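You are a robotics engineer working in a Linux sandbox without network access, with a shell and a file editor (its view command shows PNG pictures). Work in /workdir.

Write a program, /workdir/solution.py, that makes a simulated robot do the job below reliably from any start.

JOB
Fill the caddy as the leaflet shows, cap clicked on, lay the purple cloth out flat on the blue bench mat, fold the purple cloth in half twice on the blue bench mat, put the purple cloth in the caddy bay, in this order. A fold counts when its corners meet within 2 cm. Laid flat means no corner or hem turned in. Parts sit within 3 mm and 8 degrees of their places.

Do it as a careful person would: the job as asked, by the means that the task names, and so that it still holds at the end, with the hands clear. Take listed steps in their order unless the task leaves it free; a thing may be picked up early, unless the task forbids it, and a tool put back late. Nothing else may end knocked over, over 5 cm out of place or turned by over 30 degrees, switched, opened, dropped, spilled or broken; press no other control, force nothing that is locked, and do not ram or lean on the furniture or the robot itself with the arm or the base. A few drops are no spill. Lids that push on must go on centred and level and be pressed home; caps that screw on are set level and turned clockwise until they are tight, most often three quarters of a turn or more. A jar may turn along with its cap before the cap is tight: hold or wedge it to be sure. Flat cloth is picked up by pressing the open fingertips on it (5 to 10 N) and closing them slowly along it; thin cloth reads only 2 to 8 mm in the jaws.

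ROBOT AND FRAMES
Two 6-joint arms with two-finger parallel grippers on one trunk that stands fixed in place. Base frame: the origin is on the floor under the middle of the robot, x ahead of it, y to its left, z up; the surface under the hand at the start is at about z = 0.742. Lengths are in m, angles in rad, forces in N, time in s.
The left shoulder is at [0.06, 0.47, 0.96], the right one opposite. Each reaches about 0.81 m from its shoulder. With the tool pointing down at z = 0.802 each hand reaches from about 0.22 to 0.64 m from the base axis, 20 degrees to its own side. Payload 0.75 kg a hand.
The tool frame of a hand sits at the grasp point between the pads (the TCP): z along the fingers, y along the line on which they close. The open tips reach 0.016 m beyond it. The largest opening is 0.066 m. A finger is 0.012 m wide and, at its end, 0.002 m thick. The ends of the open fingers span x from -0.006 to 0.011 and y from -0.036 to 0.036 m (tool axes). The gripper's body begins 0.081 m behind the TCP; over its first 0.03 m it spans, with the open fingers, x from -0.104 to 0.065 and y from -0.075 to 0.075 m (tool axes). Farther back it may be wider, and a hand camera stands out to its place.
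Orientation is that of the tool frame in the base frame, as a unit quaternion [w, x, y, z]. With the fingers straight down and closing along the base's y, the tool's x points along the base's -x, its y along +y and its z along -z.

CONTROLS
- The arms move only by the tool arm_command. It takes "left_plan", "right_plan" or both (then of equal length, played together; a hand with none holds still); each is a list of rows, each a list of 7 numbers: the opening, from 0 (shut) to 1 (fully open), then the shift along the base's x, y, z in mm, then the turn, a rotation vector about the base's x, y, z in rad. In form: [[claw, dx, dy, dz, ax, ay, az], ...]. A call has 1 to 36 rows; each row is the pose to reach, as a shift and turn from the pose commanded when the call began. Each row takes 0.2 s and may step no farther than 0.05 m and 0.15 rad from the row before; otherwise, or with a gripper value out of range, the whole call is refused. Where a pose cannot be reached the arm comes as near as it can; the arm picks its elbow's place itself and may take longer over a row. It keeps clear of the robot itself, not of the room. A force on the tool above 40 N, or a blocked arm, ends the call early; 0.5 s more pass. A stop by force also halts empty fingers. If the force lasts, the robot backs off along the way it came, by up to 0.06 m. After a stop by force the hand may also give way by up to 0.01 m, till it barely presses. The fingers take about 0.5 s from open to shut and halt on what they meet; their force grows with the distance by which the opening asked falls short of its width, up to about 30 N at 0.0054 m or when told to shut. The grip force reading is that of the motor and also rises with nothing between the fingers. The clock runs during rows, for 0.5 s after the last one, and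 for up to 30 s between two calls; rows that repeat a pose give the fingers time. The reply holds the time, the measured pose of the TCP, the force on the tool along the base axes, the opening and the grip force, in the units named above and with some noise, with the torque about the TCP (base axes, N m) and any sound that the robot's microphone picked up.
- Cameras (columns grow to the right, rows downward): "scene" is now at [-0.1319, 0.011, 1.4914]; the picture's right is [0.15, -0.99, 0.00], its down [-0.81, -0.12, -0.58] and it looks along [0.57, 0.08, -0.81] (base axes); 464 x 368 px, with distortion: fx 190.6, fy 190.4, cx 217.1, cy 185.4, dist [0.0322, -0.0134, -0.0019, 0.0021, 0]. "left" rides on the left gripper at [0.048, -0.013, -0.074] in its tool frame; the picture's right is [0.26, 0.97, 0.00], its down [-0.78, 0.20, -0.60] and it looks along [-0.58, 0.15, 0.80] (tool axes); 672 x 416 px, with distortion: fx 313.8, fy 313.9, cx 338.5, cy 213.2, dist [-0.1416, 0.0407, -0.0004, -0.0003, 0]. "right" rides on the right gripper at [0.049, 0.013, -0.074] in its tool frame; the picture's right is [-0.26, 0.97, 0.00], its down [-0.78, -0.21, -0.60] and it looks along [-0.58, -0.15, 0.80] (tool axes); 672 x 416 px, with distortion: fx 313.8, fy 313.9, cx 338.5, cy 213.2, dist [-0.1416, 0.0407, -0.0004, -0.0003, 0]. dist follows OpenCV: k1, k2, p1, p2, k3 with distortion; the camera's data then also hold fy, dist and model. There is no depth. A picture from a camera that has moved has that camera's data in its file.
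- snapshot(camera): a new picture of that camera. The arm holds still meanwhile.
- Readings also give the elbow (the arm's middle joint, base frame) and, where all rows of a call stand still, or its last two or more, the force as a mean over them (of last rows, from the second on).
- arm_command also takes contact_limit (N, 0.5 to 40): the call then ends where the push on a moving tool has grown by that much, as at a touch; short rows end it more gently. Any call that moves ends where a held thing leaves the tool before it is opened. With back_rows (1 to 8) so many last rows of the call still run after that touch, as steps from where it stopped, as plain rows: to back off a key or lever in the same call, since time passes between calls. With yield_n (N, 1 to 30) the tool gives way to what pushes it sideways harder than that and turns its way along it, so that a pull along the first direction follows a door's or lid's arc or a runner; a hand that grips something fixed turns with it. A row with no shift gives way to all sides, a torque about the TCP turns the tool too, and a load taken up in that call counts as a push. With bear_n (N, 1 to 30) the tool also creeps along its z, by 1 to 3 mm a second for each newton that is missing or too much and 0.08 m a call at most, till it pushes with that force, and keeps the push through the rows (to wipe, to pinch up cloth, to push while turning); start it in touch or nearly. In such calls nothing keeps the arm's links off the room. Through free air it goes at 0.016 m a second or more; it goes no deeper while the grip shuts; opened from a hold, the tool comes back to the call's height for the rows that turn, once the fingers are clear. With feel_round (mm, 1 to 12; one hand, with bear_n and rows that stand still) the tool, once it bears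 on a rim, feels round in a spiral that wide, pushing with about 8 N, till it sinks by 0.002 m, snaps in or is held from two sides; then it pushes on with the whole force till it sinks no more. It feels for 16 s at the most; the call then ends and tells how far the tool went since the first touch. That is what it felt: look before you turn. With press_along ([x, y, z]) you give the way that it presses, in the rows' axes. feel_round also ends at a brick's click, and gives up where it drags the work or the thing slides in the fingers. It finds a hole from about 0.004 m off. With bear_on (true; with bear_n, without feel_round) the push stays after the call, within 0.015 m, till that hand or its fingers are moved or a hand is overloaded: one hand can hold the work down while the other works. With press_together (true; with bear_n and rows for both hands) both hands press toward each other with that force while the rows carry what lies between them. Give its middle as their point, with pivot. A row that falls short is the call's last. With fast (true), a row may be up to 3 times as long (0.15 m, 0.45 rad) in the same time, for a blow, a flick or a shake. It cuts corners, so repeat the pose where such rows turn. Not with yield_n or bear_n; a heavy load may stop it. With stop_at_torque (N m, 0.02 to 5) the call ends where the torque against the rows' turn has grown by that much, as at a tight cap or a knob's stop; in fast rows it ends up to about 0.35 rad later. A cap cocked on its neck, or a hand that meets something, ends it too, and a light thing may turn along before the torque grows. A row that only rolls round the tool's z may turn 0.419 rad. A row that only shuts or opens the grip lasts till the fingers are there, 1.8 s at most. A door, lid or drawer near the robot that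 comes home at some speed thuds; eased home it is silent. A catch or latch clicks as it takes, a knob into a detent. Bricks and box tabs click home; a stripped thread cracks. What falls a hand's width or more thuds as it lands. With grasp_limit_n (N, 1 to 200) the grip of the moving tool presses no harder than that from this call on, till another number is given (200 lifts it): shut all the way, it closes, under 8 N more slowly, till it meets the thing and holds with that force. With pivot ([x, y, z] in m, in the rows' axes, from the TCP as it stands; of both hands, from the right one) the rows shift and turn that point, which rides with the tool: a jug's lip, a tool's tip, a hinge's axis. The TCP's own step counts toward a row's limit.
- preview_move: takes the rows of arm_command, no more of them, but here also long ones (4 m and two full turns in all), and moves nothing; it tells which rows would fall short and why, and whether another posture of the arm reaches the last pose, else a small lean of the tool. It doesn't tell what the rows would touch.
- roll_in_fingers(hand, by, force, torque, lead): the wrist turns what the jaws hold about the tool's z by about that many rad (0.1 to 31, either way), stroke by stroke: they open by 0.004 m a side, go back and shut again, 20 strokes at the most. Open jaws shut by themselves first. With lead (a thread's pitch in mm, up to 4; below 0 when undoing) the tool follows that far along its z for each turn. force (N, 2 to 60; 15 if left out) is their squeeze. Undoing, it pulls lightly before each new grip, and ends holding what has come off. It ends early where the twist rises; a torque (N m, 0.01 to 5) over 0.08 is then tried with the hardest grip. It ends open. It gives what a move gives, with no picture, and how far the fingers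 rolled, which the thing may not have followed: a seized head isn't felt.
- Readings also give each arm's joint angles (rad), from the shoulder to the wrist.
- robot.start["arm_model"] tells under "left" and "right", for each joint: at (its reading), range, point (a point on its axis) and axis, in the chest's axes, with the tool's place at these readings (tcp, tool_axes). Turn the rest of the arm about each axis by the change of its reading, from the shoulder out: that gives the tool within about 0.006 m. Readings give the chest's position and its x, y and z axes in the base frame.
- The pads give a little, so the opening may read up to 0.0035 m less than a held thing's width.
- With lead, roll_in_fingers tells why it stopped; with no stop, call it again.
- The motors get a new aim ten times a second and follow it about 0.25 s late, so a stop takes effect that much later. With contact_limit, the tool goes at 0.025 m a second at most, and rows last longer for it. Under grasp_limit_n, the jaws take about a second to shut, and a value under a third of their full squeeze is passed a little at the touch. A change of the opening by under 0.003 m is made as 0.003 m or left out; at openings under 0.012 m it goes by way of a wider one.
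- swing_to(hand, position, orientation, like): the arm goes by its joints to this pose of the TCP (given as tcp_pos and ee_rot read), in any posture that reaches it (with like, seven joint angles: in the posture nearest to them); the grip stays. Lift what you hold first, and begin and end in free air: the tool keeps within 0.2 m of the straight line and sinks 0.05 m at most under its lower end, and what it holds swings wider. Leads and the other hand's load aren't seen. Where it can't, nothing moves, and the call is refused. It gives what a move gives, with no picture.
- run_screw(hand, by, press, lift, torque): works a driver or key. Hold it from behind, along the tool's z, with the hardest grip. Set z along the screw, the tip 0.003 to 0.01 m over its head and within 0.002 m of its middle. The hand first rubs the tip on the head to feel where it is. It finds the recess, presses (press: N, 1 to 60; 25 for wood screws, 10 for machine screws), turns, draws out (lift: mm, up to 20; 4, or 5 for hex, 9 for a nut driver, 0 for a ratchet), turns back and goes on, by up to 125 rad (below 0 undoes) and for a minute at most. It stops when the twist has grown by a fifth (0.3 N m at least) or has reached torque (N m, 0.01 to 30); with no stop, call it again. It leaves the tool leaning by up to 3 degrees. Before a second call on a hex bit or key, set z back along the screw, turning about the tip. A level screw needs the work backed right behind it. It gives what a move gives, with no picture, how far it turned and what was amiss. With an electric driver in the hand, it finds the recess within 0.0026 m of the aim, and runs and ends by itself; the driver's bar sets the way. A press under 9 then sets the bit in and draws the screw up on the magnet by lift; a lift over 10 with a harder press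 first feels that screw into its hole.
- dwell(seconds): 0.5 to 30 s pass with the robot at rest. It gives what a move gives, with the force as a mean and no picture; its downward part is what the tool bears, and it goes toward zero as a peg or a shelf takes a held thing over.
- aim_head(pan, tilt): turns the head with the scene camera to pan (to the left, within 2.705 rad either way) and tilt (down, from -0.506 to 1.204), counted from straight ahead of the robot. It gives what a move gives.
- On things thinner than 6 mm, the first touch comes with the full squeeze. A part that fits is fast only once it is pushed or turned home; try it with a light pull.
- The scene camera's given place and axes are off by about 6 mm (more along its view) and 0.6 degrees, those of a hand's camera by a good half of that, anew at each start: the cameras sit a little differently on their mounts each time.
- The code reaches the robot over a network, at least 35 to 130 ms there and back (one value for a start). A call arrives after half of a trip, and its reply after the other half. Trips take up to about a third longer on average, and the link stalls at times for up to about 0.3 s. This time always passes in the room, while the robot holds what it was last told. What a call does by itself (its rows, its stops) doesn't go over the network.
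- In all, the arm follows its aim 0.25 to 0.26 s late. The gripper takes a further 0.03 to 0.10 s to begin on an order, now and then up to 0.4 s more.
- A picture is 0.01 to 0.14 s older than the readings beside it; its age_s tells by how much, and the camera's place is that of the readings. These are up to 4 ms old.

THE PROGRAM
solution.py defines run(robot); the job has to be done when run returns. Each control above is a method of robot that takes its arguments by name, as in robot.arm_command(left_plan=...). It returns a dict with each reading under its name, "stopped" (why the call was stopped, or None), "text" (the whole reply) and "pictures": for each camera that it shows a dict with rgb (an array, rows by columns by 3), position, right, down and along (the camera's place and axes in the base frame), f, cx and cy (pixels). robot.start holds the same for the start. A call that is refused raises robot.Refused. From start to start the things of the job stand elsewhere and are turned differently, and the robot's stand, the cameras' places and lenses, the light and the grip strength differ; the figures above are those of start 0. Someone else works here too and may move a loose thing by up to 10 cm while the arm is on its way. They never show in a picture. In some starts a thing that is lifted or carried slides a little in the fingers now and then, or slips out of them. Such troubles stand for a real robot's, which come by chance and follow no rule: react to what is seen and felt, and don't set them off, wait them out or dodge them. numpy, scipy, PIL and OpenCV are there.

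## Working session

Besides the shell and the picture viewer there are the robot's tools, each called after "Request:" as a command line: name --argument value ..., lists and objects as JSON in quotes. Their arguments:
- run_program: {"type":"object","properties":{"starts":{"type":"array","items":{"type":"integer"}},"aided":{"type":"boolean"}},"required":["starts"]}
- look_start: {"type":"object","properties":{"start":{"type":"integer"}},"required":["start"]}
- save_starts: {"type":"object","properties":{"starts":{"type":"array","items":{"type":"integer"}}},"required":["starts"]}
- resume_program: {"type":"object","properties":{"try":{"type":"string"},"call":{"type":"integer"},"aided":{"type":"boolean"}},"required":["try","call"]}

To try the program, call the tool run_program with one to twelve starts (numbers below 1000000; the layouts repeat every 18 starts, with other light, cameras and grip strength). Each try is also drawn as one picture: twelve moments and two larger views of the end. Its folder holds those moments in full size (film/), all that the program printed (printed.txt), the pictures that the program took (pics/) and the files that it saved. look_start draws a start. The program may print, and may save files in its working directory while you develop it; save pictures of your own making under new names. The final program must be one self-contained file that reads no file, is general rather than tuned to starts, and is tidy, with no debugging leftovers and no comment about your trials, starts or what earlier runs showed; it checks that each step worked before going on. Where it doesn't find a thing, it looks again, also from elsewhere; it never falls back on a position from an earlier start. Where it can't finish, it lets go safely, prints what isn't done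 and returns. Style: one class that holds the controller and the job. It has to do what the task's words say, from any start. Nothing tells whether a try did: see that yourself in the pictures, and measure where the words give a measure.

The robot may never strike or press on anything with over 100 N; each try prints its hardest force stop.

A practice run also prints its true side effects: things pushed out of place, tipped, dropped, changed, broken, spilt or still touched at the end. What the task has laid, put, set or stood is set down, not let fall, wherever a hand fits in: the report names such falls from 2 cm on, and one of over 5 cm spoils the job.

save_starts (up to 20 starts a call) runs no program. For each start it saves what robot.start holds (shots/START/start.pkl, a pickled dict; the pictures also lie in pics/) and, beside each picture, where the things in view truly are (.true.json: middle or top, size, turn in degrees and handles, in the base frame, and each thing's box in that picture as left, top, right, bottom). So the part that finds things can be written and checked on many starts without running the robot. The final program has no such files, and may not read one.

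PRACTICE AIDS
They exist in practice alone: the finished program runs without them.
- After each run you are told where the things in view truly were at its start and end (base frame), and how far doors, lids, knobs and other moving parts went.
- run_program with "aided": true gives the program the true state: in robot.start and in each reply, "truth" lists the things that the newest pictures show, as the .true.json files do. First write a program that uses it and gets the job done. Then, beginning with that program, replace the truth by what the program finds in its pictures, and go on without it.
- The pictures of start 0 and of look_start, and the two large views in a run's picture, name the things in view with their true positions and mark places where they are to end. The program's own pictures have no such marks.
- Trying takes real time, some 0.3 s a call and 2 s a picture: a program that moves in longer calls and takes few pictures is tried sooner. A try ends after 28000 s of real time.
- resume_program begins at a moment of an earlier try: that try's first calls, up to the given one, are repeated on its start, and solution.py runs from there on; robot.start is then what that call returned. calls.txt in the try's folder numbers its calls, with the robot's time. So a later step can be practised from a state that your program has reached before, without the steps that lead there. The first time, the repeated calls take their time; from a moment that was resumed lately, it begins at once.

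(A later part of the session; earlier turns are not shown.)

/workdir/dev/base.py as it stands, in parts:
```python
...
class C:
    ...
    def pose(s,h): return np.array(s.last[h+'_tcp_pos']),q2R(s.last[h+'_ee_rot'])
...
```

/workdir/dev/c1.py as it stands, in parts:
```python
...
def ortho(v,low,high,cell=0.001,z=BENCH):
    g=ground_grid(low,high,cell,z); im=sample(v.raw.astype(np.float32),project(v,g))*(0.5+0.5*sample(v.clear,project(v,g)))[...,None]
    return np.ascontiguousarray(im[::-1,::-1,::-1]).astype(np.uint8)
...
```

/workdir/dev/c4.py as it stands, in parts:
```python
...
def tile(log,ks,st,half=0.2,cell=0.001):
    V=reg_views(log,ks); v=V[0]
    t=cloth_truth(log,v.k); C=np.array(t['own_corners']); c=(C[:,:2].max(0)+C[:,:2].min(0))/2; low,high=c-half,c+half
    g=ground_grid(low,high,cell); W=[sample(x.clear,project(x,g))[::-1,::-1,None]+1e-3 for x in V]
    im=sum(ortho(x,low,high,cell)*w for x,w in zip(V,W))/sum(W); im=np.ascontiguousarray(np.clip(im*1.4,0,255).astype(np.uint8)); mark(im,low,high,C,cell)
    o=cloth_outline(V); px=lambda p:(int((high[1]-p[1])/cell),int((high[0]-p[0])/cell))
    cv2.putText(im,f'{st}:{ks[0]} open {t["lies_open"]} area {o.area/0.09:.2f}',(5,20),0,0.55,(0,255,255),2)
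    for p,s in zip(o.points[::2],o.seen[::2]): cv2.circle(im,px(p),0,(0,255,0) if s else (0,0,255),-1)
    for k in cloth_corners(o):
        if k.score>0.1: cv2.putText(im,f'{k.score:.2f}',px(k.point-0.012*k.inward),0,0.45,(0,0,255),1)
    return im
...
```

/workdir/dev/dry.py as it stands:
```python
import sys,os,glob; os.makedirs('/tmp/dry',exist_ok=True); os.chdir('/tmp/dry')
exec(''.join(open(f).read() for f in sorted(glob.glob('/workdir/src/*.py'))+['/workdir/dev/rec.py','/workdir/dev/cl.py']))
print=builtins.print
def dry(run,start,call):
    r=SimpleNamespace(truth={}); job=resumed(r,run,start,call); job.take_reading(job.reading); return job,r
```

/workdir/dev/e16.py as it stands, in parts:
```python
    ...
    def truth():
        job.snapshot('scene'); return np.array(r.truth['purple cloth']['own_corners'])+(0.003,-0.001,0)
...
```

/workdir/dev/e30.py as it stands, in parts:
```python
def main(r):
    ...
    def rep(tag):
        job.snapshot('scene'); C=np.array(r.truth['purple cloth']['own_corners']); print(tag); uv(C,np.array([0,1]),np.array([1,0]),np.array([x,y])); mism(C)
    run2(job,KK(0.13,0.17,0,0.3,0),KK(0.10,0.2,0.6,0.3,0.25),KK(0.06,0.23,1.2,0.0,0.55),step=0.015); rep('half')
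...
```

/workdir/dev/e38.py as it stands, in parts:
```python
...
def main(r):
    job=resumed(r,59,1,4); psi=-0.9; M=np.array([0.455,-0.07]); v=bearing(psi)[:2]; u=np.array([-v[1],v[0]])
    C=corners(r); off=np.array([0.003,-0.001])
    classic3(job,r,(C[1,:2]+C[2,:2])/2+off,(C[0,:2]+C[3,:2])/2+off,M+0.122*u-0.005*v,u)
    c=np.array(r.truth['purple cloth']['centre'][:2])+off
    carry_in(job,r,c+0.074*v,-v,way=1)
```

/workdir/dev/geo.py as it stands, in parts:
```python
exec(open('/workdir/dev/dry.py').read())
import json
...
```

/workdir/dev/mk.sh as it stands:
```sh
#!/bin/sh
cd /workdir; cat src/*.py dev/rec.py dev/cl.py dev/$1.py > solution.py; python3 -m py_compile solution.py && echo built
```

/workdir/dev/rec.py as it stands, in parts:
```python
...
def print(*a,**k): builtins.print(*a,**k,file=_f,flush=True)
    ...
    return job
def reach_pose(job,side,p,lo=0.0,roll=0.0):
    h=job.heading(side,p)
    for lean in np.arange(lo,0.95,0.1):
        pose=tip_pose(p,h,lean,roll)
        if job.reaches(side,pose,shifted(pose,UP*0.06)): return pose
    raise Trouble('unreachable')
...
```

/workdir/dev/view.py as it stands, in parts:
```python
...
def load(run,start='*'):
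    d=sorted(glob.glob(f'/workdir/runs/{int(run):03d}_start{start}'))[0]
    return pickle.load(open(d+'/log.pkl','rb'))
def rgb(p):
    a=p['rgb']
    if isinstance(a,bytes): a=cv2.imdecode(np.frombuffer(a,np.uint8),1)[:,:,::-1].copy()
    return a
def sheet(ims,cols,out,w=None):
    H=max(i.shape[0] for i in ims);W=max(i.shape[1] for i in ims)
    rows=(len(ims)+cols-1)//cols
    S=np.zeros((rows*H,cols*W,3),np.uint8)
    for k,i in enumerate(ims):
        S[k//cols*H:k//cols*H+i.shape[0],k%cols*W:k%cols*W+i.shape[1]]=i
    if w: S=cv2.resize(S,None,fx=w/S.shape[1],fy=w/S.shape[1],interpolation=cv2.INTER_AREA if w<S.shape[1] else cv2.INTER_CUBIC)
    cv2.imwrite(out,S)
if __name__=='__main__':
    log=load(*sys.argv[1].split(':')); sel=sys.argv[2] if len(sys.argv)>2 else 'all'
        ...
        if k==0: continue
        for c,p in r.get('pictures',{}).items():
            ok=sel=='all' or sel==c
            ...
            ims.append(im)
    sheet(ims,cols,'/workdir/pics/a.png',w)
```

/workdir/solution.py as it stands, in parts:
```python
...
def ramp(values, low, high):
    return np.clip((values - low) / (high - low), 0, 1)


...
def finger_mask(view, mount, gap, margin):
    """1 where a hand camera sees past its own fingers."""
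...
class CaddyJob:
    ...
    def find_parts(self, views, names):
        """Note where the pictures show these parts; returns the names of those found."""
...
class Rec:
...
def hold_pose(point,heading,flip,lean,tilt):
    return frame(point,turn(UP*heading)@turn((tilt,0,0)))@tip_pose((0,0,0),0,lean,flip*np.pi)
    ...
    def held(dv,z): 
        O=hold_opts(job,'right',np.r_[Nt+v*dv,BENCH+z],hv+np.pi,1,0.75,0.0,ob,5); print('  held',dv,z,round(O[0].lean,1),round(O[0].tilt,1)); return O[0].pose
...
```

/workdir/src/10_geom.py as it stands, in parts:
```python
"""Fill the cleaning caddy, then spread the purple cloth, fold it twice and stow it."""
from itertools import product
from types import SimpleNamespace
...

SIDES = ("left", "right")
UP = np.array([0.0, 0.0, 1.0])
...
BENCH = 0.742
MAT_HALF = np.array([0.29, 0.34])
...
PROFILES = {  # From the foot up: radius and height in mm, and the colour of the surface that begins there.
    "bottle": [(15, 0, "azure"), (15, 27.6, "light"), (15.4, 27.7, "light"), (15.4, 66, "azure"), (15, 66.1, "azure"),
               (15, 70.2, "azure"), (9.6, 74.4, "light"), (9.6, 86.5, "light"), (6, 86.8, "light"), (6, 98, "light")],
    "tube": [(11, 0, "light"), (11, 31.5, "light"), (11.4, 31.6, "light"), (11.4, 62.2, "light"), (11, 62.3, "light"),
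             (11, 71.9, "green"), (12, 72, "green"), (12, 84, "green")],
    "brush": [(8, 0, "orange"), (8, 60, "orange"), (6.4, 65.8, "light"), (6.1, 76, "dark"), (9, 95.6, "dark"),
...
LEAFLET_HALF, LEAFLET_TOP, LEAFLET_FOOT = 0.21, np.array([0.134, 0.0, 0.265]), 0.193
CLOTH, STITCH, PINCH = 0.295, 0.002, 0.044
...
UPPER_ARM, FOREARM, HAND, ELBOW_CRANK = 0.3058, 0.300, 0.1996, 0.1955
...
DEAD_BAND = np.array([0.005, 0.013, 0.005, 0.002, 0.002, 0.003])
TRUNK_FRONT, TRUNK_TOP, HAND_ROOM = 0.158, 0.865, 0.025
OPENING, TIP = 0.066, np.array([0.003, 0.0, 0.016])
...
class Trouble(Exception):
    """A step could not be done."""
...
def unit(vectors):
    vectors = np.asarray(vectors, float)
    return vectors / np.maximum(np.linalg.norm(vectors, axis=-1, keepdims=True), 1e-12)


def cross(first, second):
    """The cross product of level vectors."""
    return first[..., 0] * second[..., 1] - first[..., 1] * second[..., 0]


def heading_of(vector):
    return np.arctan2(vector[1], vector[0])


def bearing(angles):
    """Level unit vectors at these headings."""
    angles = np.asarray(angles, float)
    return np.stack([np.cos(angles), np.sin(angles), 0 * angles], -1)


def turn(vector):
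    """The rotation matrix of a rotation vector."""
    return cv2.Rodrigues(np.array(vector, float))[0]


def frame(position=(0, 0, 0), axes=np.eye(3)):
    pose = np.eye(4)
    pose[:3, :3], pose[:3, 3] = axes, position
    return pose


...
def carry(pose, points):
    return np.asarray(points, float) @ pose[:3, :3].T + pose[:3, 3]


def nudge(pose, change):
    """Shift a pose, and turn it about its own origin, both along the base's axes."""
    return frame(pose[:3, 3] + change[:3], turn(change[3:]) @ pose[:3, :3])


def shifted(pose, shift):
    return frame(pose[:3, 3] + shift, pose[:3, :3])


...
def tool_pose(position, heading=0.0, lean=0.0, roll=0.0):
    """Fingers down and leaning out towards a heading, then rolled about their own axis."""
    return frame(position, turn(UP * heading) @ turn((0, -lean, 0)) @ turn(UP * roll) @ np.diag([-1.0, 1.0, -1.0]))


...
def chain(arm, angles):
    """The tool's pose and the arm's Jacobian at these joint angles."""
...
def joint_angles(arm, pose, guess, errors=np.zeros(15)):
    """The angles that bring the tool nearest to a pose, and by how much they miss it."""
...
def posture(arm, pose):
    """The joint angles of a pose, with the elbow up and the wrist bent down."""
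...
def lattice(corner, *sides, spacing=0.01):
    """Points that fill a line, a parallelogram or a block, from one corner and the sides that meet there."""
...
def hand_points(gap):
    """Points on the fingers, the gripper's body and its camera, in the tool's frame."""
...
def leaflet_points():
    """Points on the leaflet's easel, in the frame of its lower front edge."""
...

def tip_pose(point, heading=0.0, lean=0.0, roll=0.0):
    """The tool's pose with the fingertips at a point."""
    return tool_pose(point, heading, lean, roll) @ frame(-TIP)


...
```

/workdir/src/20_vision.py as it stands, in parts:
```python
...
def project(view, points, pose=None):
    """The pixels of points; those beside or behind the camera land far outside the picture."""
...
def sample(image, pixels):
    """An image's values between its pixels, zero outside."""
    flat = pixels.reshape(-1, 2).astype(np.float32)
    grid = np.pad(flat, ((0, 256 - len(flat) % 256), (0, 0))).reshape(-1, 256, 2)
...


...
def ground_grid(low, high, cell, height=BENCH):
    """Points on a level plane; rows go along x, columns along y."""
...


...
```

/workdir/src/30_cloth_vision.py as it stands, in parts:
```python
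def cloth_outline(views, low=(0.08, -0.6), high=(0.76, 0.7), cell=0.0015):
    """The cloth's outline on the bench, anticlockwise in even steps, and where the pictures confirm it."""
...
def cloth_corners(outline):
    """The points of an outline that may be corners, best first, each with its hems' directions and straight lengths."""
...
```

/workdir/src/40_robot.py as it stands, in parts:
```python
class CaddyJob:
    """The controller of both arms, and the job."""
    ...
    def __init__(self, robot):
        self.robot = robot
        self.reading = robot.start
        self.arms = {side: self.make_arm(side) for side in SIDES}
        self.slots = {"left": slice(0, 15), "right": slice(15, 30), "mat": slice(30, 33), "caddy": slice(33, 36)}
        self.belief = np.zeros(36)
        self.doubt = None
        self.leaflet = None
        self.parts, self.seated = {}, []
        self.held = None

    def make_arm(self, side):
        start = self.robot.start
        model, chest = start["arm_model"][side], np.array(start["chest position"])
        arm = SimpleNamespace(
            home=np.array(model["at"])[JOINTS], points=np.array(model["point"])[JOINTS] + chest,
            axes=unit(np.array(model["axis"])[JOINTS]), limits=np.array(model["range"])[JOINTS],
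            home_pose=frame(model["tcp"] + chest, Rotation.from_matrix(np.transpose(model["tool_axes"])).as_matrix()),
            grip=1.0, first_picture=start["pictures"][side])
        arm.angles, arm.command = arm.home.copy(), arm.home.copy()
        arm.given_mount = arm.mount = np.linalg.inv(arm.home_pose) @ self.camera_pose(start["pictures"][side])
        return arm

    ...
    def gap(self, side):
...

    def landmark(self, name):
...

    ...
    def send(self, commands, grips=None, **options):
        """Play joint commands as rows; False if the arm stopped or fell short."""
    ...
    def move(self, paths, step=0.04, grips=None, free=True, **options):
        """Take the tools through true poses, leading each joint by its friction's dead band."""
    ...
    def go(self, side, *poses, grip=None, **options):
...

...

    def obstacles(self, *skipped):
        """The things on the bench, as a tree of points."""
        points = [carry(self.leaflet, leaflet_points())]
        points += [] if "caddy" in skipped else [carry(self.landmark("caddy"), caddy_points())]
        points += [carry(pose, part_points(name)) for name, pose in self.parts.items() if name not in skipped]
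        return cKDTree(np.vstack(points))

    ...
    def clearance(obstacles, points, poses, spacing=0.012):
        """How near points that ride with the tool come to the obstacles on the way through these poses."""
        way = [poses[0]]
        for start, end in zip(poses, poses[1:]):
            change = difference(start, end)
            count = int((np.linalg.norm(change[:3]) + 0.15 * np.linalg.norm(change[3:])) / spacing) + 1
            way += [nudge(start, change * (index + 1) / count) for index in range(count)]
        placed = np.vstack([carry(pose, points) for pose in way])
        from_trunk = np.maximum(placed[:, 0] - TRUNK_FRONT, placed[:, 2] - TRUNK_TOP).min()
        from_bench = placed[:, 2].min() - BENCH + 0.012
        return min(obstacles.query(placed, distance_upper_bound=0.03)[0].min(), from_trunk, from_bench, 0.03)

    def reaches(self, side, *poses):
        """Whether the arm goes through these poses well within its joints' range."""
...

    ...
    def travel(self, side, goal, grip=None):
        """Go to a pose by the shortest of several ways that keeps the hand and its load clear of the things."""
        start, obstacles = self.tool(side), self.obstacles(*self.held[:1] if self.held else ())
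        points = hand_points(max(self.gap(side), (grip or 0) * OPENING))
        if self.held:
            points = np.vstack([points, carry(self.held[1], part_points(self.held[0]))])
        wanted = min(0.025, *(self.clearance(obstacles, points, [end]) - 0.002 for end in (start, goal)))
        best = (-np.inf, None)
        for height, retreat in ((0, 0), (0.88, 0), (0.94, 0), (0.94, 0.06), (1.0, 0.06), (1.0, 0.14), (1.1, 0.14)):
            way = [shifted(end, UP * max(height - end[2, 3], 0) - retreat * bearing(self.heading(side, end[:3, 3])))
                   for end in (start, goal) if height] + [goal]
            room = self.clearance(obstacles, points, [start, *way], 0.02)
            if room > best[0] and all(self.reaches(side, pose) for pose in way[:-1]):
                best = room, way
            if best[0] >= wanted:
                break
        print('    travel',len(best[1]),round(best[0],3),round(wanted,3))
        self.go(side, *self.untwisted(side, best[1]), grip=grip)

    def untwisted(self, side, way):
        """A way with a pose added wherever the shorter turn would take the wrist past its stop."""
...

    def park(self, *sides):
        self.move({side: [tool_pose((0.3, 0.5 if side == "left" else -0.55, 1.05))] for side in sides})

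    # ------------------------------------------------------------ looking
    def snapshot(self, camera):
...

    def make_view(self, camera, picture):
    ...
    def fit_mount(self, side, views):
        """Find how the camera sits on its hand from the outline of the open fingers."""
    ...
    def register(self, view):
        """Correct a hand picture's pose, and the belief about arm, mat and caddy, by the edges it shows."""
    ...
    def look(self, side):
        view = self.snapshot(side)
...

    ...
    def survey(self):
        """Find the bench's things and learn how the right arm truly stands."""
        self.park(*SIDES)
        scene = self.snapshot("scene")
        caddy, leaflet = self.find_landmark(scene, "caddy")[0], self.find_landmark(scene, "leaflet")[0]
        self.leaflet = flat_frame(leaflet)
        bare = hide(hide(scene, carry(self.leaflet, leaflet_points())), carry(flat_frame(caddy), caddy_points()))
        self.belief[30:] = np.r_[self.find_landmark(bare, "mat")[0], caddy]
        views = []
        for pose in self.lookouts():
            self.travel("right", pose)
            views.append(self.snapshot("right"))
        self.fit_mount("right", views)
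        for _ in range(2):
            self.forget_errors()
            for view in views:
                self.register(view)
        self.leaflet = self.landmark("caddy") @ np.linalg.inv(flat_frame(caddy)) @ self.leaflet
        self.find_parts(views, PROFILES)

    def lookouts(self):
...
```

```bash
cd /workdir; cat > dev/ortho.py <<'E'
# ortho.py RUN:START:idx,idx ... : top views of the cloth from logged pictures, with true corners and found corners
exec(open('/workdir/dev/dry.py').read())
sys.path.insert(0,'/workdir/dev')
from view import load,rgb as _rgb,sheet
def views_of(run,start,idx,log=None):
    log=log or load(run,start); out=[]
    for k in idx:
        job,r=dry(run,start,k); (c,p),=log[k][2]['pictures'].items(); v=job.make_view(c,dict(p,rgb=_rgb(p))); job.register(v); out.append(v)
    return out,job,r
def topview(views,o,C=None,half=0.24,cell=0.0012,label=''):
    c=o.centre; grid=ground_grid(c-half,c+half,cell,BENCH+0.002); acc=0; W=1e-9
    for v in views:
        px=project(v,grid); w=sample(v.clear,px)*(0.3/np.linalg.norm(grid-v.pose[:3,3],axis=-1))**12
        acc=acc+w[...,None]*np.stack([sample(np.ascontiguousarray(v.rgb[...,i]),px) for i in (2,1,0)],-1); W=W+w
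    im=np.ascontiguousarray(np.clip(acc/W[...,None]*1.2,0,255).astype(np.uint8)[::-1,::-1]); n=im.shape[0]
    P=lambda p: tuple(int(x) for x in (n-1-(np.array(p[:2])-(c-half))/cell)[::-1])
    for k in cloth_corners(o): cv2.circle(im,P(k.point),6,(0,255,0),1); cv2.putText(im,f'{k.score:.2f}',np.add(P(k.point),(6,14)),0,0.4,(0,255,0),1)
    for i,p in enumerate(C if C is not None else []): cv2.circle(im,P(p),2,(0,255,255),-1); cv2.putText(im,str(i),np.add(P(p),(-12,-4)),0,0.5,(0,255,255),1)
    cv2.putText(im,label,(4,16),0,0.55,(255,255,255),1); return im
if __name__=='__main__':
    ims=[]
    for a in sys.argv[2:]:
        run,start,idx=a.split(':'); V,job,r=views_of(int(run),int(start),[int(k) for k in idx.split(',')])
        ims.append(topview(V,cloth_outline(V),np.array(r.truth['purple cloth']['own_corners']),label=a))
    sheet(ims,int(sys.argv[1]),'/workdir/pics/a.png')
E
python3 dev/ortho.py 4 20:1:23 20:2:23,25 20:11:23 20:17:23 20:1:40,42 20:2:41,43 20:11:39 20:17:40,42 20:1:66,68 20:2:68,70 20:17:66 20:17:92,94
```

```text
(no output)
```

View /workdir/pics/a.png

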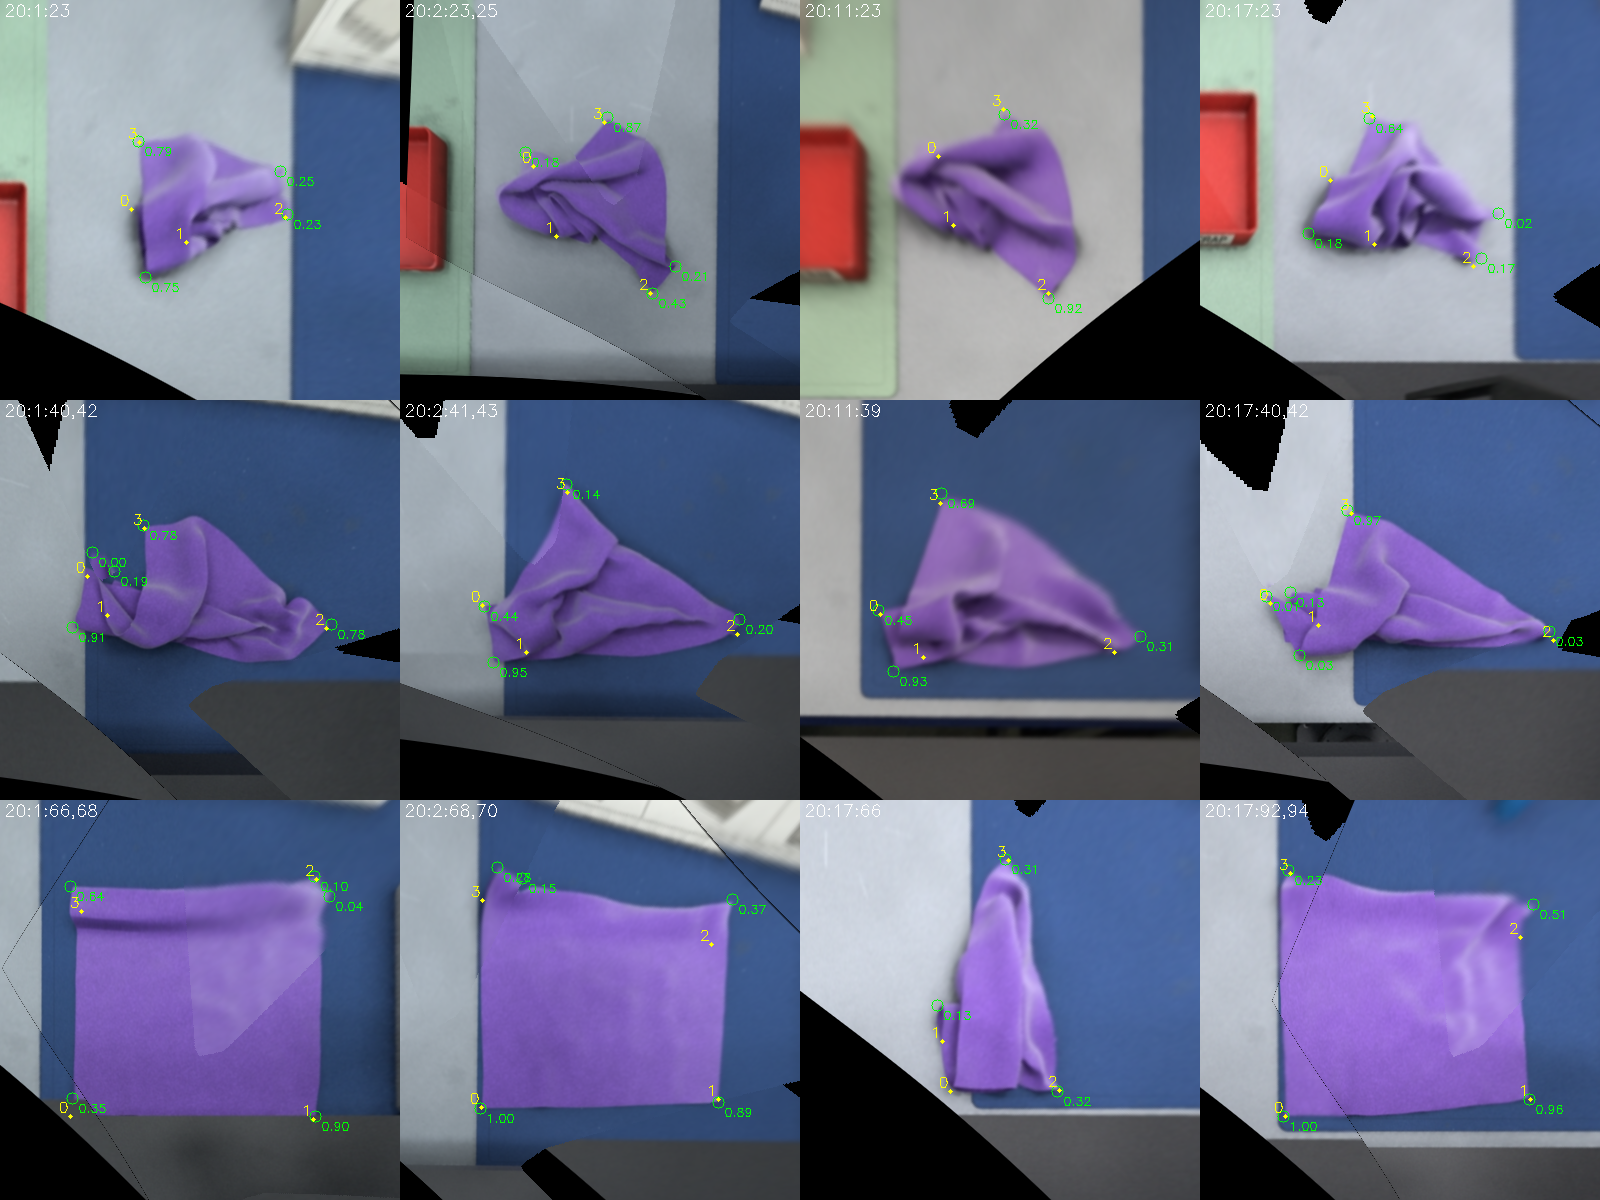

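```bash
cd /workdir; mkdir -p old; cp -r src old/src7; cp dev/cl.py old/cl7.py; grep -n "^def \|^[A-Z_]* *=" src/20_vision.py; sed -n '/^def ramp/,/^def /p;/^def colour_maps/,/^def /p;/^def sample/,/^def /p;/^def ground_grid/,/^def /p;/^def hide/,/^def /p' src/20_vision.py; grep -n "touch_pose\|tip_pose\|hand_points\|self.clearance\|self.obstacles\|self.park" src/50_parts.py
```

```text
4:def project(view, points, pose=None):
19:def sample(image, pixels):
27:def ramp(values, low, high):
31:def colour_maps(rgb):
51:def segment(start, end, spacing, trim=0.0):
59:def join_edges(pieces):
66:def mat_edges():
71:def caddy_edges(eye):
87:def leaflet_edges():
94:def part_edges(name, eye):
115:def finger_edges(gap):
125:def finger_mask(view, mount, gap, margin):
136:def edge_profiles(view, pixels, normals, colours, reach):
149:def fit_edges(view, place, colours, spread, noise=1.0):
195:def outline_pixels(view, edges, pose, camera=None):
200:def ground_grid(low, high, cell, height=BENCH):
206:def best_placement(view, patches, yaws, height=BENCH):
227:def hide(view, points, margin=2):
235:def part_likeness(views, name, feet, axes):
258:def fit_part(view, name, pose, spread):
def sample(image, pixels):
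    """An image's values between its pixels, zero outside."""
    flat = pixels.reshape(-1, 2).astype(np.float32)
    grid = np.pad(flat, ((0, 256 - len(flat) % 256), (0, 0))).reshape(-1, 256, 2)
    values = cv2.remap(image, grid, None, cv2.INTER_LINEAR, borderValue=0).reshape((-1,) + image.shape[2:])
    return values[:len(flat)].reshape(pixels.shape[:-1] + image.shape[2:])


def ramp(values, low, high):
def ramp(values, low, high):
    return np.clip((values - low) / (high - low), 0, 1)


def colour_maps(rgb):
def colour_maps(rgb):
    """How much each pixel looks like each of the job's colours, from 0 to 1."""
    red, green, blue = np.moveaxis(np.log(rgb + 8), -1, 0)
    value = rgb.max(-1)
    cool, leafy = blue - red, green - (red + blue) / 2
    on_mat = (cool > 0.48) & (np.abs(leafy + 0.025) < 0.095) & (value > 45)
    if on_mat.mean() > 0.01:
        value = value * 118 / np.median(value[on_mat])
    grey = ramp(np.abs(cool), 0.42, 0.28) * ramp(np.abs(leafy), 0.16, 0.09)
    return {
        "mat": ramp(cool, 0.33, 0.48) * ramp(leafy, -0.20, -0.12) * ramp(leafy, 0.14, 0.07) * ramp(value, 30, 45),
        "purple": ramp(leafy, -0.10, -0.18) * ramp(blue - green, 0.15, 0.3) * ramp(red - green, -0.12, -0.02),
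        "azure": ramp(cool, 0.6, 0.85) * ramp(leafy, 0.05, 0.13),
        "green": ramp(leafy, 0.2, 0.35) * ramp(green - blue, 0.1, 0.25),
        "orange": ramp(-cool, 0.55, 0.85) * ramp(green - blue, 0.15, 0.35),
        "light": grey * ramp(value, 65, 95),
        "dark": grey * ramp(value, 105, 80),
    }


def segment(start, end, spacing, trim=0.0):
def ground_grid(low, high, cell, height=BENCH):
    """Points on a level plane; rows go along x, columns along y."""
    x, y = np.meshgrid(np.arange(low[0], high[0], cell), np.arange(low[1], high[1], cell), indexing="ij")
    return np.stack([x, y, np.full_like(x, height)], -1)


def best_placement(view, patches, yaws, height=BENCH):
def hide(view, points, margin=2):
    """A copy of a view that does not see through the hull of these points."""
    hidden = np.zeros(view.clear.shape, np.uint8)
    cv2.fillConvexPoly(hidden, cv2.convexHull(project(view, points).astype(np.int32)), 1)
    hidden = cv2.dilate(hidden, np.ones((2 * margin + 1,) * 2, np.uint8))
    return SimpleNamespace(**{**vars(view), "clear": view.clear * (1 - hidden)})


def part_likeness(views, name, feet, axes):
40:        obstacles, points, point = self.obstacles(name), hand_points(gap), carry(self.parts[name], UP * GRIP_HEIGHTS[name])
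47:            room = self.clearance(obstacles, points, way)
125:        obstacles, points = self.obstacles(name, "bottle" if name == "cap" else name), hand_points(self.gap("right") + 0.012)
129:            room = self.clearance(obstacles, points, way)
```

```bash
cd /workdir; python3 - <<'E'
import re
p='src/10_geom.py'; s=open(p).read()
s=s[:s.index('def tip_pose')]+'''def hold_pose(point, heading, flip, lean, tilt=0.0):
    """The tool's pose with the fingertips at a point, closing across a heading, leaning along it and tilted to its left."""
    slanted = turn(UP * heading) @ turn((tilt, 0, 0))
    return frame(point, slanted) @ tool_pose((0, 0, 0), 0, lean, flip * np.pi) @ frame(-TIP)


def bulk(points):
    """Those of the hand's points that belong to its fingers, its rail and its camera."""
    return (points[:, 0] > -0.04) & ((points[:, 0] < 0.026) | (np.abs(points[:, 1]) < 0.036))


def leftward(vector):
    """A level vector turned a quarter turn to the left."""
    return np.array([-vector[1], vector[0]])


def above(place, height):
    """The point at a height over a place on the bench."""
    return np.array([place[0], place[1], BENCH + height])


def outside(pose, half, places):
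    """How far places lie outside a rectangle on the bench; below zero inside it."""
    beyond = np.abs((places - pose[:2, 3]) @ pose[:2, :2]) - half
    return np.linalg.norm(np.maximum(beyond, 0), axis=-1) + np.minimum(beyond.max(-1), 0)

'''
s=s.replace("from itertools import product","from itertools import permutations, product")
s=s.replace("TRUNK_FRONT, TRUNK_TOP, HAND_ROOM = 0.158, 0.865, 0.025","TRUNK_FRONT, TRUNK_TOP, HAND_ROOM = 0.158, 0.865, 0.02")
s=s.replace('SIDES = ("left", "right")','SIDES, OTHER = ("left", "right"), {"left": "right", "right": "left"}')
open(p,'w').write(s)

p='src/40_robot.py'; s=open(p).read()
s=s.replace('''    def obstacles(self, *skipped):
        """The things on the bench, as a tree of points."""
        points = [carry(self.leaflet, leaflet_points())]
''','''    def obstacles(self, *skipped, arm=None):
        """The things on the bench, and an arm if asked, as a tree of points."""
        points = [carry(self.leaflet, leaflet_points())]
        if arm:
            tool, hand = self.tool(arm), hand_points(self.gap(arm))
            wrist, ball = carry(tool, (0, 0, -HAND)), 0.04 * unit(lattice((-1, -1, -1), *2 * np.eye(3), spacing=0.7))
            bones = [lattice(wrist, end - wrist, spacing=0.03) for end in (self.reading[arm + "_elbow"], carry(tool, (0, 0, -0.13)))]
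            points += [carry(tool, hand[bulk(hand)]), (np.vstack(bones)[:, None] + ball).reshape(-1, 3)]
''')
s=s.replace('''        placed = np.vstack([carry(pose, points) for pose in way])
        from_trunk = np.maximum(placed[:, 0] - TRUNK_FRONT, placed[:, 2] - TRUNK_TOP).min()
        from_bench = placed[:, 2].min() - BENCH + 0.012
''','''        placed = np.array([carry(pose, points) for pose in way])
        from_trunk = np.maximum(placed[..., 0] - TRUNK_FRONT, placed[..., 2] - TRUNK_TOP)[:, bulk(points)].min()
        from_bench = placed[..., 2].min() - BENCH + 0.012
''')
s=s.replace('''        start, obstacles = self.tool(side), self.obstacles(*self.held[:1] if self.held else ())''','''        start, obstacles = self.tool(side), self.obstacles(*self.held[:1] if self.held else (), arm=OTHER[side])''')
s=s.replace('''        print('    travel',len(best[1]),round(best[0],3),round(wanted,3))
        self.go(side, *self.untwisted(side, best[1]), grip=grip)
''','''        if best[0]<wanted: print('    travel',len(best[1]),round(best[0],3),round(wanted,3))
        self.go(side, *self.untwisted(side, best[1]), grip=grip)
        if np.linalg.norm((self.tool(side) - goal)[:3, 3]) > 0.03:
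            raise Trouble(f"the {side} arm was stopped on its way")
''')
s=s.replace('''    def park(self, *sides):
        self.move({side: [tool_pose((0.3, 0.5 if side == "left" else -0.55, 1.05))] for side in sides})
''','''    def park(self, side):
        """Take a hand out of the other's way and out of the pictures."""
        if np.linalg.norm((self.tool(side) - PARKED[side])[:3, 3]) > 0.03:
            self.travel(side, PARKED[side])
''')
s=s.replace("        self.park(*SIDES)\n","        self.move({side: [shifted(PARKED[side], UP * 0.04)] for side in SIDES})\n")
s=s.replace("        self.held = None\n","        self.held = None\n        self.cloth, self.spent = None, []\n",1)
s=s.replace("grip=1.0, first_picture","grip=1.0, flip=0, first_picture")
s=s.replace('''        self.find_parts(views, PROFILES)
''','''        self.find_parts(views, PROFILES)
''')
open(p,'w').write(s)
E
cat >> src/10_geom.py <<'E'

PARKED = {"left": tool_pose((0.3, 0.48, 1.01)), "right": tool_pose((0.3, -0.5, 1.01))}

E
cat >> src/30_cloth_vision.py <<'E'

def cloth_hems(outline):
    """Pairs of corners, anticlockwise, that may be the ends of one hem, best first."""
    hems, count = [], len(outline.points)
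    for first, second in permutations(cloth_corners(outline), 2):
        stretch = outline.points[(first.index + np.arange((second.index - first.index) % count)) % count]
        length, along = np.linalg.norm(second.point - first.point), unit(second.point - first.point)
        bow = np.abs(cross(stretch - first.point, along)).max()
        score = ((first.score * second.score) ** 0.25 * ramp(length, 0.15, 0.27) * ramp(length, 0.325, 0.297)
                 * ramp(bow, 0.09, 0.02))
        hems.append(SimpleNamespace(ends=(first, second), length=length, along=along, bow=bow, score=score))
    return sorted(hems, key=lambda hem: -hem.score)


def flat_sheet(outline):
    """The cloth's corners, anticlockwise from the far left one, if it lies quite flat; else None."""
    corners = sorted((corner for corner in cloth_corners(outline)[:4] if corner.score > 0.4),
                     key=lambda corner: heading_of(corner.point - outline.centre) % (2 * np.pi))
    points = np.array([corner.point for corner in corners])
    if len(points) == 4 and outline.area > 0.95 * CLOTH ** 2 and outline.seen.mean() > 0.9:
        if np.abs(np.linalg.norm(points - np.roll(points, 1, 0), axis=1) - CLOTH - 0.002).max() < 0.010:
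            return points
    return None

E
cat > src/60_cloth.py <<'E'

    # ------------------------------------------------------------ seeing the cloth

    def survey_left(self):
        """Learn how the left arm truly stands."""
        x, y = self.belief[33:35]
        views = []
        self.park("right")
        for aside, height, heading, lean in ((0.62, 1.0, -0.8, 0.1), (0.5, 1.0, 0.1, -0.1), (0.33, 1.0, -1.2, 0.3),
                                             (0.29, 0.95, -0.7, 0.2)):
            self.travel("left", tool_pose((min(x, 0.38), max(y + aside, -0.06), height), heading, lean), grip=1.0)
            views.append(self.snapshot("left"))
        self.fit_mount("left", views)
        for view in views[::-1]:
            self.register(view)

    def viewpoint(self, side, points, swings):
        """The pose from which the hand's camera sees most of these points on the bench, and steeply."""
        arm, points = self.arms[side], np.c_[points, np.full(len(points), BENCH)]
        lens = self.make_view(side, arm.first_picture)
        clear = cv2.erode(finger_mask(lens, arm.mount, OPENING, 4), np.ones((21, 21), np.uint8), borderValue=0)
        centre, options = (points.min(0) + points.max(0)) / 2, []
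        for swing, lean, rise, height in product(swings, np.arange(-0.3, 0.7, 0.1), (0.1, 0.3), (0.27, 0.33, 0.39)):
            camera = tool_pose((0, 0, 0), self.heading(side, centre) + swing, lean) @ arm.mount
            ray = camera[:3, :3] @ (0, -rise, 1)
            camera = frame(centre + ray * height / ray[2], camera[:3, :3])
            past_trunk = points[:, 0] + (camera[0, 3] - points[:, 0]) * (TRUNK_TOP - BENCH) / height > TRUNK_FRONT + 0.015
            shown = sample(clear, project(lens, points, camera)) * past_trunk
            options.append((shown.mean() - 0.4 * np.linalg.norm(ray[:2] / ray[2]), camera @ np.linalg.inv(arm.mount)))
        obstacles = self.obstacles(arm=OTHER[side])
        for _, pose in sorted(options, key=lambda option: -option[0]):
            if self.reaches(side, pose) and self.clearance(obstacles, hand_points(OPENING), [pose]) > 0.025:
                return pose
        raise Trouble("there is no way to look at the cloth")

    def view_cloth(self, side, centre):
        """Take pictures of the cloth from above until its whole outline is seen."""
        views, wanted = [], centre + 0.16 * bearing(np.arange(24) * np.pi / 12)[:, :2]
        self.park(OTHER[side])
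        for swings in ((-0.7, -0.4), (0.4, 0.7), *[np.arange(-1.2, 1.3, 0.4)] * 2):
            self.travel(side, self.viewpoint(side, wanted, swings), grip=1.0)
            views.append(self.look(side))
            outline = cloth_outline(views)
            if outline is None or (len(views) > 1 and outline.seen.mean() > 0.99):
                break
            unseen = outline.points[~outline.seen]
            wanted = np.vstack([outline.points[::8 if len(views) == 1 else 40], unseen, unseen + 0.03 * unit(unseen - outline.centre)])
        seen_cloth(self, views, outline)
        return outline

    def find_cloth(self):
        """The cloth's outline: looked for where it was last, then with the head, then all over the bench."""
        for place in (self.cloth, None, (0.35, 0.0), (0.4, 0.3), (0.4, -0.3)):
            if place is None:
                for side in SIDES:
                    self.park(side)
                glimpse = cloth_outline([self.snapshot("scene")], cell=0.003)
                place = glimpse and glimpse.centre
            outline = None if place is None else self.view_cloth("left" if place[1] > -0.12 else "right", np.array(place))
            if outline:
                self.cloth = outline.centre
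                return outline
        raise Trouble("the cloth is nowhere to be seen")

    def close_up(self, side, place, reach=0.12):
        """The cloth's outline round a place, from close by and as the arm's readings place it."""
        view = self.look(side)
        view.pose = self.tool(side) @ self.arms[side].mount
        outline = cloth_outline([view], place - reach, place + reach, 0.001)
        if outline is None or np.linalg.norm(outline.points[outline.seen] - place, axis=1).min(initial=1) > 0.025:
            raise Trouble("the cloth is not where it was")
        return outline

    def edge_near(self, side, place):
        """The point of the cloth's edge that is nearest to a place."""
        outline = self.close_up(side, place)
        points = outline.points[outline.seen]
        return points[np.argmin(np.linalg.norm(points - place, axis=1))]

    # ------------------------------------------------------------ handling the cloth

    def tips(self, side):
        return carry(self.tool(side), TIP)

    def touches(self, side, place, heading, stroke=(0, 0), gap=PINCH, flips=(0, 1)):
        """The ways to set the fingertips on a place, closing across a heading, and draw them along; the handiest first."""
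        obstacles, points, found = self.obstacles(), hand_points(gap), []
        for flip, lean in product(flips, np.arange(-0.6, 0.65, 0.1)):
            pose = hold_pose(above(place, 0.002), heading, flip, lean)
            way = [shifted(pose, lift) for lift in (UP * 0.07, UP * 0.004, (*stroke, 0.004), (*stroke, 0.07))]
            room = self.clearance(obstacles, points, way, 0.035) if self.reaches(side, *way) else 0
            if room > 0.003:
                cost = abs(lean - 0.1 * (-1) ** flip) + 0.15 * abs(posture(self.arms[side], pose)[5]) + 2 * ramp(room, 0.011, 0.003)
                found.append(SimpleNamespace(pose=pose, heading=heading, flip=flip, lean=lean, cost=cost))
        return sorted(found, key=lambda touch: touch.cost)

    def holds(self, side, point, heading, aim, count=40):
        """The ways to hold cloth at a point, first those where the fingers slant most nearly by a level vector."""
        obstacles, points, found = self.obstacles(), hand_points(0.01), []
        wanted = np.arcsin([bearing(heading)[:2] @ aim, cross(bearing(heading), aim)])
        for cost, lean, tilt in sorted((np.abs(slant - wanted) @ (1, 1.5), *slant)
                                       for slant in product(np.arange(-0.7, 0.75, 0.1), repeat=2)):
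            pose = hold_pose(point, heading, self.arms[side].flip, lean, tilt)
            if self.reaches(side, pose) and self.clearance(obstacles, points, [shifted(pose, UP * 0.01)]) > 0.012:
                found.append(SimpleNamespace(pose=pose, cost=cost))
                if len(found) == count:
                    break
        return found

    @staticmethod
    def handiest(options):
        """The handiest of each hand's ways that leave room between the hands."""
        points = hand_points(PINCH)
        points = points[bulk(points)]
        for ways in sorted(product(*options.values()), key=lambda ways: sum(way.cost for way in ways)):
            hands = [carry(way.pose, points) for way in ways]
            if len(hands) == 1 or cKDTree(hands[0]).query(hands[1], distance_upper_bound=HAND_ROOM)[0].min() > HAND_ROOM:
                return dict(zip(options, ways))
        raise Trouble("the hands cannot get there")

    def between_hands(self, centre, height, yaw, half, lead=0.0):
        """The ways to hold cloth taut along a yaw, from left to right, with the fingers slanting to its left by lead."""
        along = bearing(yaw)[:2]
        return {side: self.holds(side, above(centre - sign * half * along, height), yaw + (sign < 0) * np.pi,
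                                 0.15 * sign * along + lead * leftward(along)) for side, sign in zip(SIDES, (1, -1))}

    def plan(self, stations):
        """Each hand's path through stations, from the ways to be at each."""
        stations = [self.handiest(options) for options in stations]
        return {side: [station[side].pose for station in stations] for side in stations[0]}

    def bring(self, paths, step=0.015):
        """Carry the cloth along paths and check that the fingers still hold it."""
        if not self.move(paths, step) or min(self.gap(side) for side in paths) < 0.0008:
            raise Trouble("the cloth was not carried all the way")

    def hover(self, side, touch, gap=PINCH):
        self.arms[side].flip = touch.flip
        self.travel(side, shifted(touch.pose, UP * 0.06), grip=gap / OPENING)

    def bear(self, changes, grips=None, force=6):
        """Keep the fingertips pressed down through rows of shifts and turns about them."""
        commands = {}
        for side, rows in changes.items():
            arm = self.arms[side]
            tips = chain(arm, arm.command)[0] @ frame(TIP)
            commands[side] = [joint_angles(arm, nudge(tips, row) @ frame(-TIP), arm.command)[0] for row in rows]
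        return self.send(commands, grips, bear_n=force, press_along=[0, 0, -1])

    def press(self, poses, force=6):
        """Set the fingertips down and press them on the cloth, each pair as level as its pose asks."""
        self.move({side: [shifted(pose, UP * 0.006)] for side, pose in poses.items()}, step=0.015)
        self.bear({side: np.zeros((6, 6)) for side in poses}, force=force)
        for _ in range(3):
            errors = {side: self.tool(side)[2, 1] - pose[2, 1] for side, pose in poses.items() if self.gap(side) > 0.02}
            turns = {side: np.cross(UP, self.tool(side)[:3, 1]) * (error + 0.004 * np.sign(error))
                     for side, error in errors.items() if abs(error) > 0.007}
            if turns:
                self.bear({side: [np.r_[0, 0, 0, change]] * 3 for side, change in turns.items()}, force=force)

    def lift(self, sides, height=0.07):
        self.move({side: [shifted(self.tool(side), UP * height)] for side in sides}, step=0.015)

    def pinch(self, poses, force=6):
        """Press the open fingertips on the cloth, close them slowly along it and lift it a little."""
        self.press(poses, force)
        for _ in range(4):
            gaps = {side: self.gap(side) for side in poses}
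            count = int(max(gaps.values()) / 0.0045) + 1
            grips = {side: np.r_[np.linspace(gap / OPENING, 0, count + 1)[1:], 0] for side, gap in gaps.items()}
            if self.bear({side: np.zeros((count + 1, 6)) for side in poses}, grips, force):
                break
        self.lift(poses, 0.03)
        print('    pinched',[self.gap(side) for side in poses])
        if min(self.gap(side) for side in poses) < 0.001:
            raise Trouble("the pinch took no cloth")

    def release(self, sides, opening=0.45):
        self.send({side: [self.arms[side].command] * 4 for side in sides}, dict.fromkeys(sides, np.arange(1, 5) / 4 * opening))

    def put_down(self):
        """Lower any cloth that the hands hold, let go of it and rise."""
        holding = [side for side in SIDES if 0.0008 < self.gap(side) < 0.016]
        if holding:
            self.move({side: [shifted(self.tool(side), UP * min(BENCH + 0.035 - self.tips(side)[2], 0))] for side in holding},
                      step=0.02, contact_limit=15)
            self.release(holding)
        low = [side for side in SIDES if self.tips(side)[2] < BENCH + 0.06]
        if low:
            self.lift(low)
E
cat > src/70_spread.py <<'E'

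    # ------------------------------------------------------------ laying the cloth flat

    def sheet_place(self):
        """Where the middle of the flat cloth's near hem belongs."""
        x, y = self.belief[self.slots["mat"]][:2]
        return np.array([x - MAT_HALF[0] + 0.008, np.clip(0, y + 0.09, y + 0.175)])

    def lay_flat(self):
        """Work the cloth until it lies flat on the mat; return its corners."""
        for _ in range(14):
            outline = self.find_cloth()
            sheet = flat_sheet(outline)
            if sheet is not None and outside(self.landmark("mat"), MAT_HALF, sheet).max() < 0.004:
                return sheet
            try:
                self.smooth_out(outline) or self.hang_out(outline) or self.drag_out(outline)
            except Trouble as trouble:
                print('TROUBLE',trouble)
                self.put_down()
        raise Trouble("the cloth does not lie flat on the mat")

    def freshness(self, corner):
        """Less for a corner each time that taking it has left it where it was."""
        return 0.4 ** sum(np.linalg.norm(corner.point - point) < 0.012 for point in self.spent)

    def corner_touches(self, side, corner, hem, flips=(0, 1)):
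        """The ways to pinch a corner with the fingers closing along one of its two hems."""
        along = corner.hems[hem]
        across = leftward(along) * np.sign(cross(along, corner.inward))
        return self.touches(side, corner.point + along * (0.008 + PINCH / 2) + across * 0.012, heading_of(across), flips=flips)

    def aim_at_corner(self, side, touch, corner, hem):
        """Go over a corner and correct the touch by a close look."""
        self.spent.append(corner.point)
        self.hover(side, touch)
        for seen in cloth_corners(self.close_up(side, corner.point)):
            if np.linalg.norm(seen.point - corner.point) < 0.022 and seen.inward @ corner.inward > 0.85:
                return min(self.corner_touches(side, seen, hem, [touch.flip]), default=touch,
                           key=lambda other: abs(other.lean - touch.lean))
        return touch

    def drag_out(self, outline):
        """Pinch a corner and drag the cloth by it across the mat, which draws its hems straight."""
        place = self.sheet_place()
        goal = np.array([max(0.29, place[0] + 0.06), max(place[1] - 0.1, -0.08)])
        leading = unit(goal - outline.centre)
        for corner in sorted(cloth_corners(outline), key=lambda corner: -self.freshness(corner) * (0.2 + corner.score)
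                             * np.exp(-2 * corner.inward @ leading)):
            side = "left" if corner.point[1] > -0.12 else "right"
            for touch in self.corner_touches(side, corner, 1)[:1]:
                self.park(OTHER[side])
                report(self,'DRAG',[corner])
                touch = self.aim_at_corner(side, touch, corner, 1)
                self.pinch({side: touch.pose})
                heading = touch.heading + np.clip((1.1 - touch.heading + np.pi) % (2 * np.pi) - np.pi, -0.8, 0.8)
                way = [above(goal + (0.06, 0.26), 0.25)] * int(np.linalg.norm(corner.point - goal) < 0.12) + [above(goal, 0.025)]
                paths = self.plan([{side: self.holds(side, point, heading, np.zeros(2), 1)} for point in way])
                self.bring({side: [shifted(self.tool(side), UP * 0.015), *paths[side]]}, 0.02)
                self.cloth = goal + (0.06, 0.14)
                return self.unpinch(side, goal, heading)
        raise Trouble("no corner of the cloth can be reached")

    def unpinch(self, side, place, heading):
        """Set a pinched corner down and open the fingers along it, so that the ridge lies flat again."""
        touch = self.handiest({side: self.touches(side, place, heading, flips=[self.arms[side].flip])})[side]
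        self.press({side: touch.pose}, 3)
        shares = np.linspace(0.1, 1, 10)
        self.bear({side: np.outer(shares, np.r_[0.03 * bearing(heading - np.pi / 2), 0, 0, 0])}, {side: shares * PINCH / OPENING}, 3)
        self.lift([side])
        return True

    def hang_out(self, outline):
        """Take both ends of a hem, let the cloth hang and lay it down away from the robot; False if no hem can be taken."""
        hems = [(hem.score * np.prod([self.freshness(end) for end in hem.ends]), hem) for hem in cloth_hems(outline)]
        for score, hem in sorted(hems, key=lambda pair: -pair[0]):
            ends = dict(zip(SIDES, (0, 1) if hem.along @ (0.3, -1) > 0 else (1, 0)))
            try:
                touches = self.handiest({side: self.corner_touches(side, hem.ends[end], 1 - end, [0]) for side, end in ends.items()})
            except Trouble:
                continue
            if score > 0.15:
                report(self,f'HANG {score:.2f}',hem.ends)
                self.pinch({side: self.aim_at_corner(side, touches[side], hem.ends[ends[side]], 1 - ends[side]).pose
                            for side in SIDES[::-1]})
                self.hang_and_lay()
                return True
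        return False

    def hang_and_lay(self):
        """Lift the cloth by the hem that both hands hold and lay it out, leaving room to smooth it towards the robot."""
        left, right = (self.tips(side)[:2] for side in SIDES)
        yaw, ahead = (heading_of(right - left) + 1.5 * np.pi) % (2 * np.pi) - 1.5 * np.pi, np.array([1.0, 0.0])
        places = self.sheet_place() + np.outer(np.arange(0.06, 0, -0.005), ahead)
        front = self.leaflet @ frame((LEAFLET_FOOT / 2, 0, 0))
        room = np.min([outside(front, (LEAFLET_FOOT / 2, LEAFLET_HALF), places + (0.255, aside)) for aside in (-0.15, 0, 0.15)], 0)
        near, half = places[np.argmax(np.minimum(room, 0.022))], CLOTH / 2 - 0.011
        centre, reach = (left + right) / 2, np.linalg.norm(right - left) / 2
        stations = [self.between_hands(centre + share * (near + 0.13 * ahead - centre), 0.08 + 0.11 * share,
                                       yaw - share * (yaw + np.pi / 2), reach + share * (0.125 - reach)) for share in (0.2, 0.6, 1)]
        stations += [self.between_hands(near + along * ahead, height, -np.pi / 2, half, lead) for along, height, lead in
                     ((0, 0.268, 0), (-0.01, 0.243, 0), (0.215, 0.065, 0.55), (0.255, 0.028, 0.55))]
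        self.bring(self.plan(stations), 0.02)
        self.release(SIDES)
        self.lift(SIDES)
        self.cloth = near + 0.15 * ahead

    def smooth_out(self, outline):
        """Draw a nearly flat cloth towards the robot by its near corners, which unrolls its far hem; False if it cannot help."""
        place = self.sheet_place()
        for hem in cloth_hems(outline):
            corners = np.array([end.point for end in hem.ends])
            if (outline.area > 0.7 * CLOTH ** 2 and hem.along[1] < -0.95 and abs(hem.length - CLOTH) < 0.015 and hem.bow < 0.015
                    and corners[:, 0].mean() > place[0] + 0.015):
                goals = place + np.outer((1, -1), (0, hem.length / 2 + 0.004))
                strokes = dict(zip(SIDES, np.clip(goals - corners, (-0.08, -0.02), (0, 0.02))))
                touches = self.handiest({side: self.touches(side, corner + (0.025, inset), 0.0, strokes[side], 0.0)
                                         for side, corner, inset in zip(SIDES, corners, (-0.015, 0.015))})
                report(self,f'SMOOTH {strokes}',hem.ends)
                for side, corner in zip(SIDES, corners):
                    self.hover(side, touches[side], 0.0)
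                self.press({side: touch.pose for side, touch in touches.items()}, 5)
                self.bear({side: np.outer(np.linspace(0.1, 1, 12), np.r_[stroke, np.zeros(4)]) for side, stroke in strokes.items()}, force=5)
                self.lift(SIDES)
                self.cloth = place + (0.15, 0)
                return True
        return False
E
cat > dev/cl.py <<'E'
def truec(job):
    return np.array(job.robot.truth['purple cloth']['own_corners'])
def seen_cloth(job,views,o):
    r=job.robot; t=r.truth.get('purple cloth',{})
    print('VIEWS',','.join(map(str,[k for k,x in enumerate(r.log) if x[0]=='snapshot'][-len(views):])),'area',o and round(o.area/CLOTH**2,2),'true',t.get('lies_open'),'seen',o and round(o.seen.mean(),2))
def report(job,what,cs):
    if 'purple cloth' not in job.robot.truth: return print('ACT',what)
    C=truec(job)[:,:2]; print('ACT',what,[(int(np.argmin(np.linalg.norm(C-c.point,axis=1))),round(np.linalg.norm(C-c.point,axis=1).min()*1000)) for c in cs])
def mism(job,label=''):
    if 'purple cloth' not in job.robot.truth: return
    C=truec(job); D=sorted(round(float(np.linalg.norm(C[i]-C[j])*1000)) for i in range(4) for j in range(i)); print('MISMATCH',label,D,'z',((C[:,2]-BENCH)*1000).round().astype(int).tolist())
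def uv(job,u,v,o): print('   uv',[(round((c[:2]-o)@u*1000),round((c[:2]-o)@v*1000),round((c[2]-BENCH)*1000)) for c in truec(job)])
E
cat > dev/e40.py <<'E'
def main(r):
    job=CaddyJob(r); r.job=job
    job.survey(); job.survey_left()
    S=job.lay_flat(); print('FLAT',S.round(3).tolist()); corners(r)
E
python3 - <<'E'
p='/workdir/dev/rec.py'; s=open(p).read()
s=s[:s.index('def reach_pose')]; open(p,'w').write(s)
E
dev/mk.sh e40; python3 -m pyflakes solution.py 2>&1 | head; cat dev/lg.sh
```

```text
built
python3.13: No module named pyflakes
#!/bin/sh
# lg.sh RUN START [tail] [width]
grep -v 'snapshot\|travel\|    look' /workdir/runs/0$1_start$2/log.txt | sed 's/, .press_along.: \[0, 0, -1\]//; s/ arm_command//; s/np.float64//g; s/array//g; s/ w=[0-9.]*//; s/ gf=[0-9.]*//g' | tail -${3:-12} | cut -c1-${4:-190}
```

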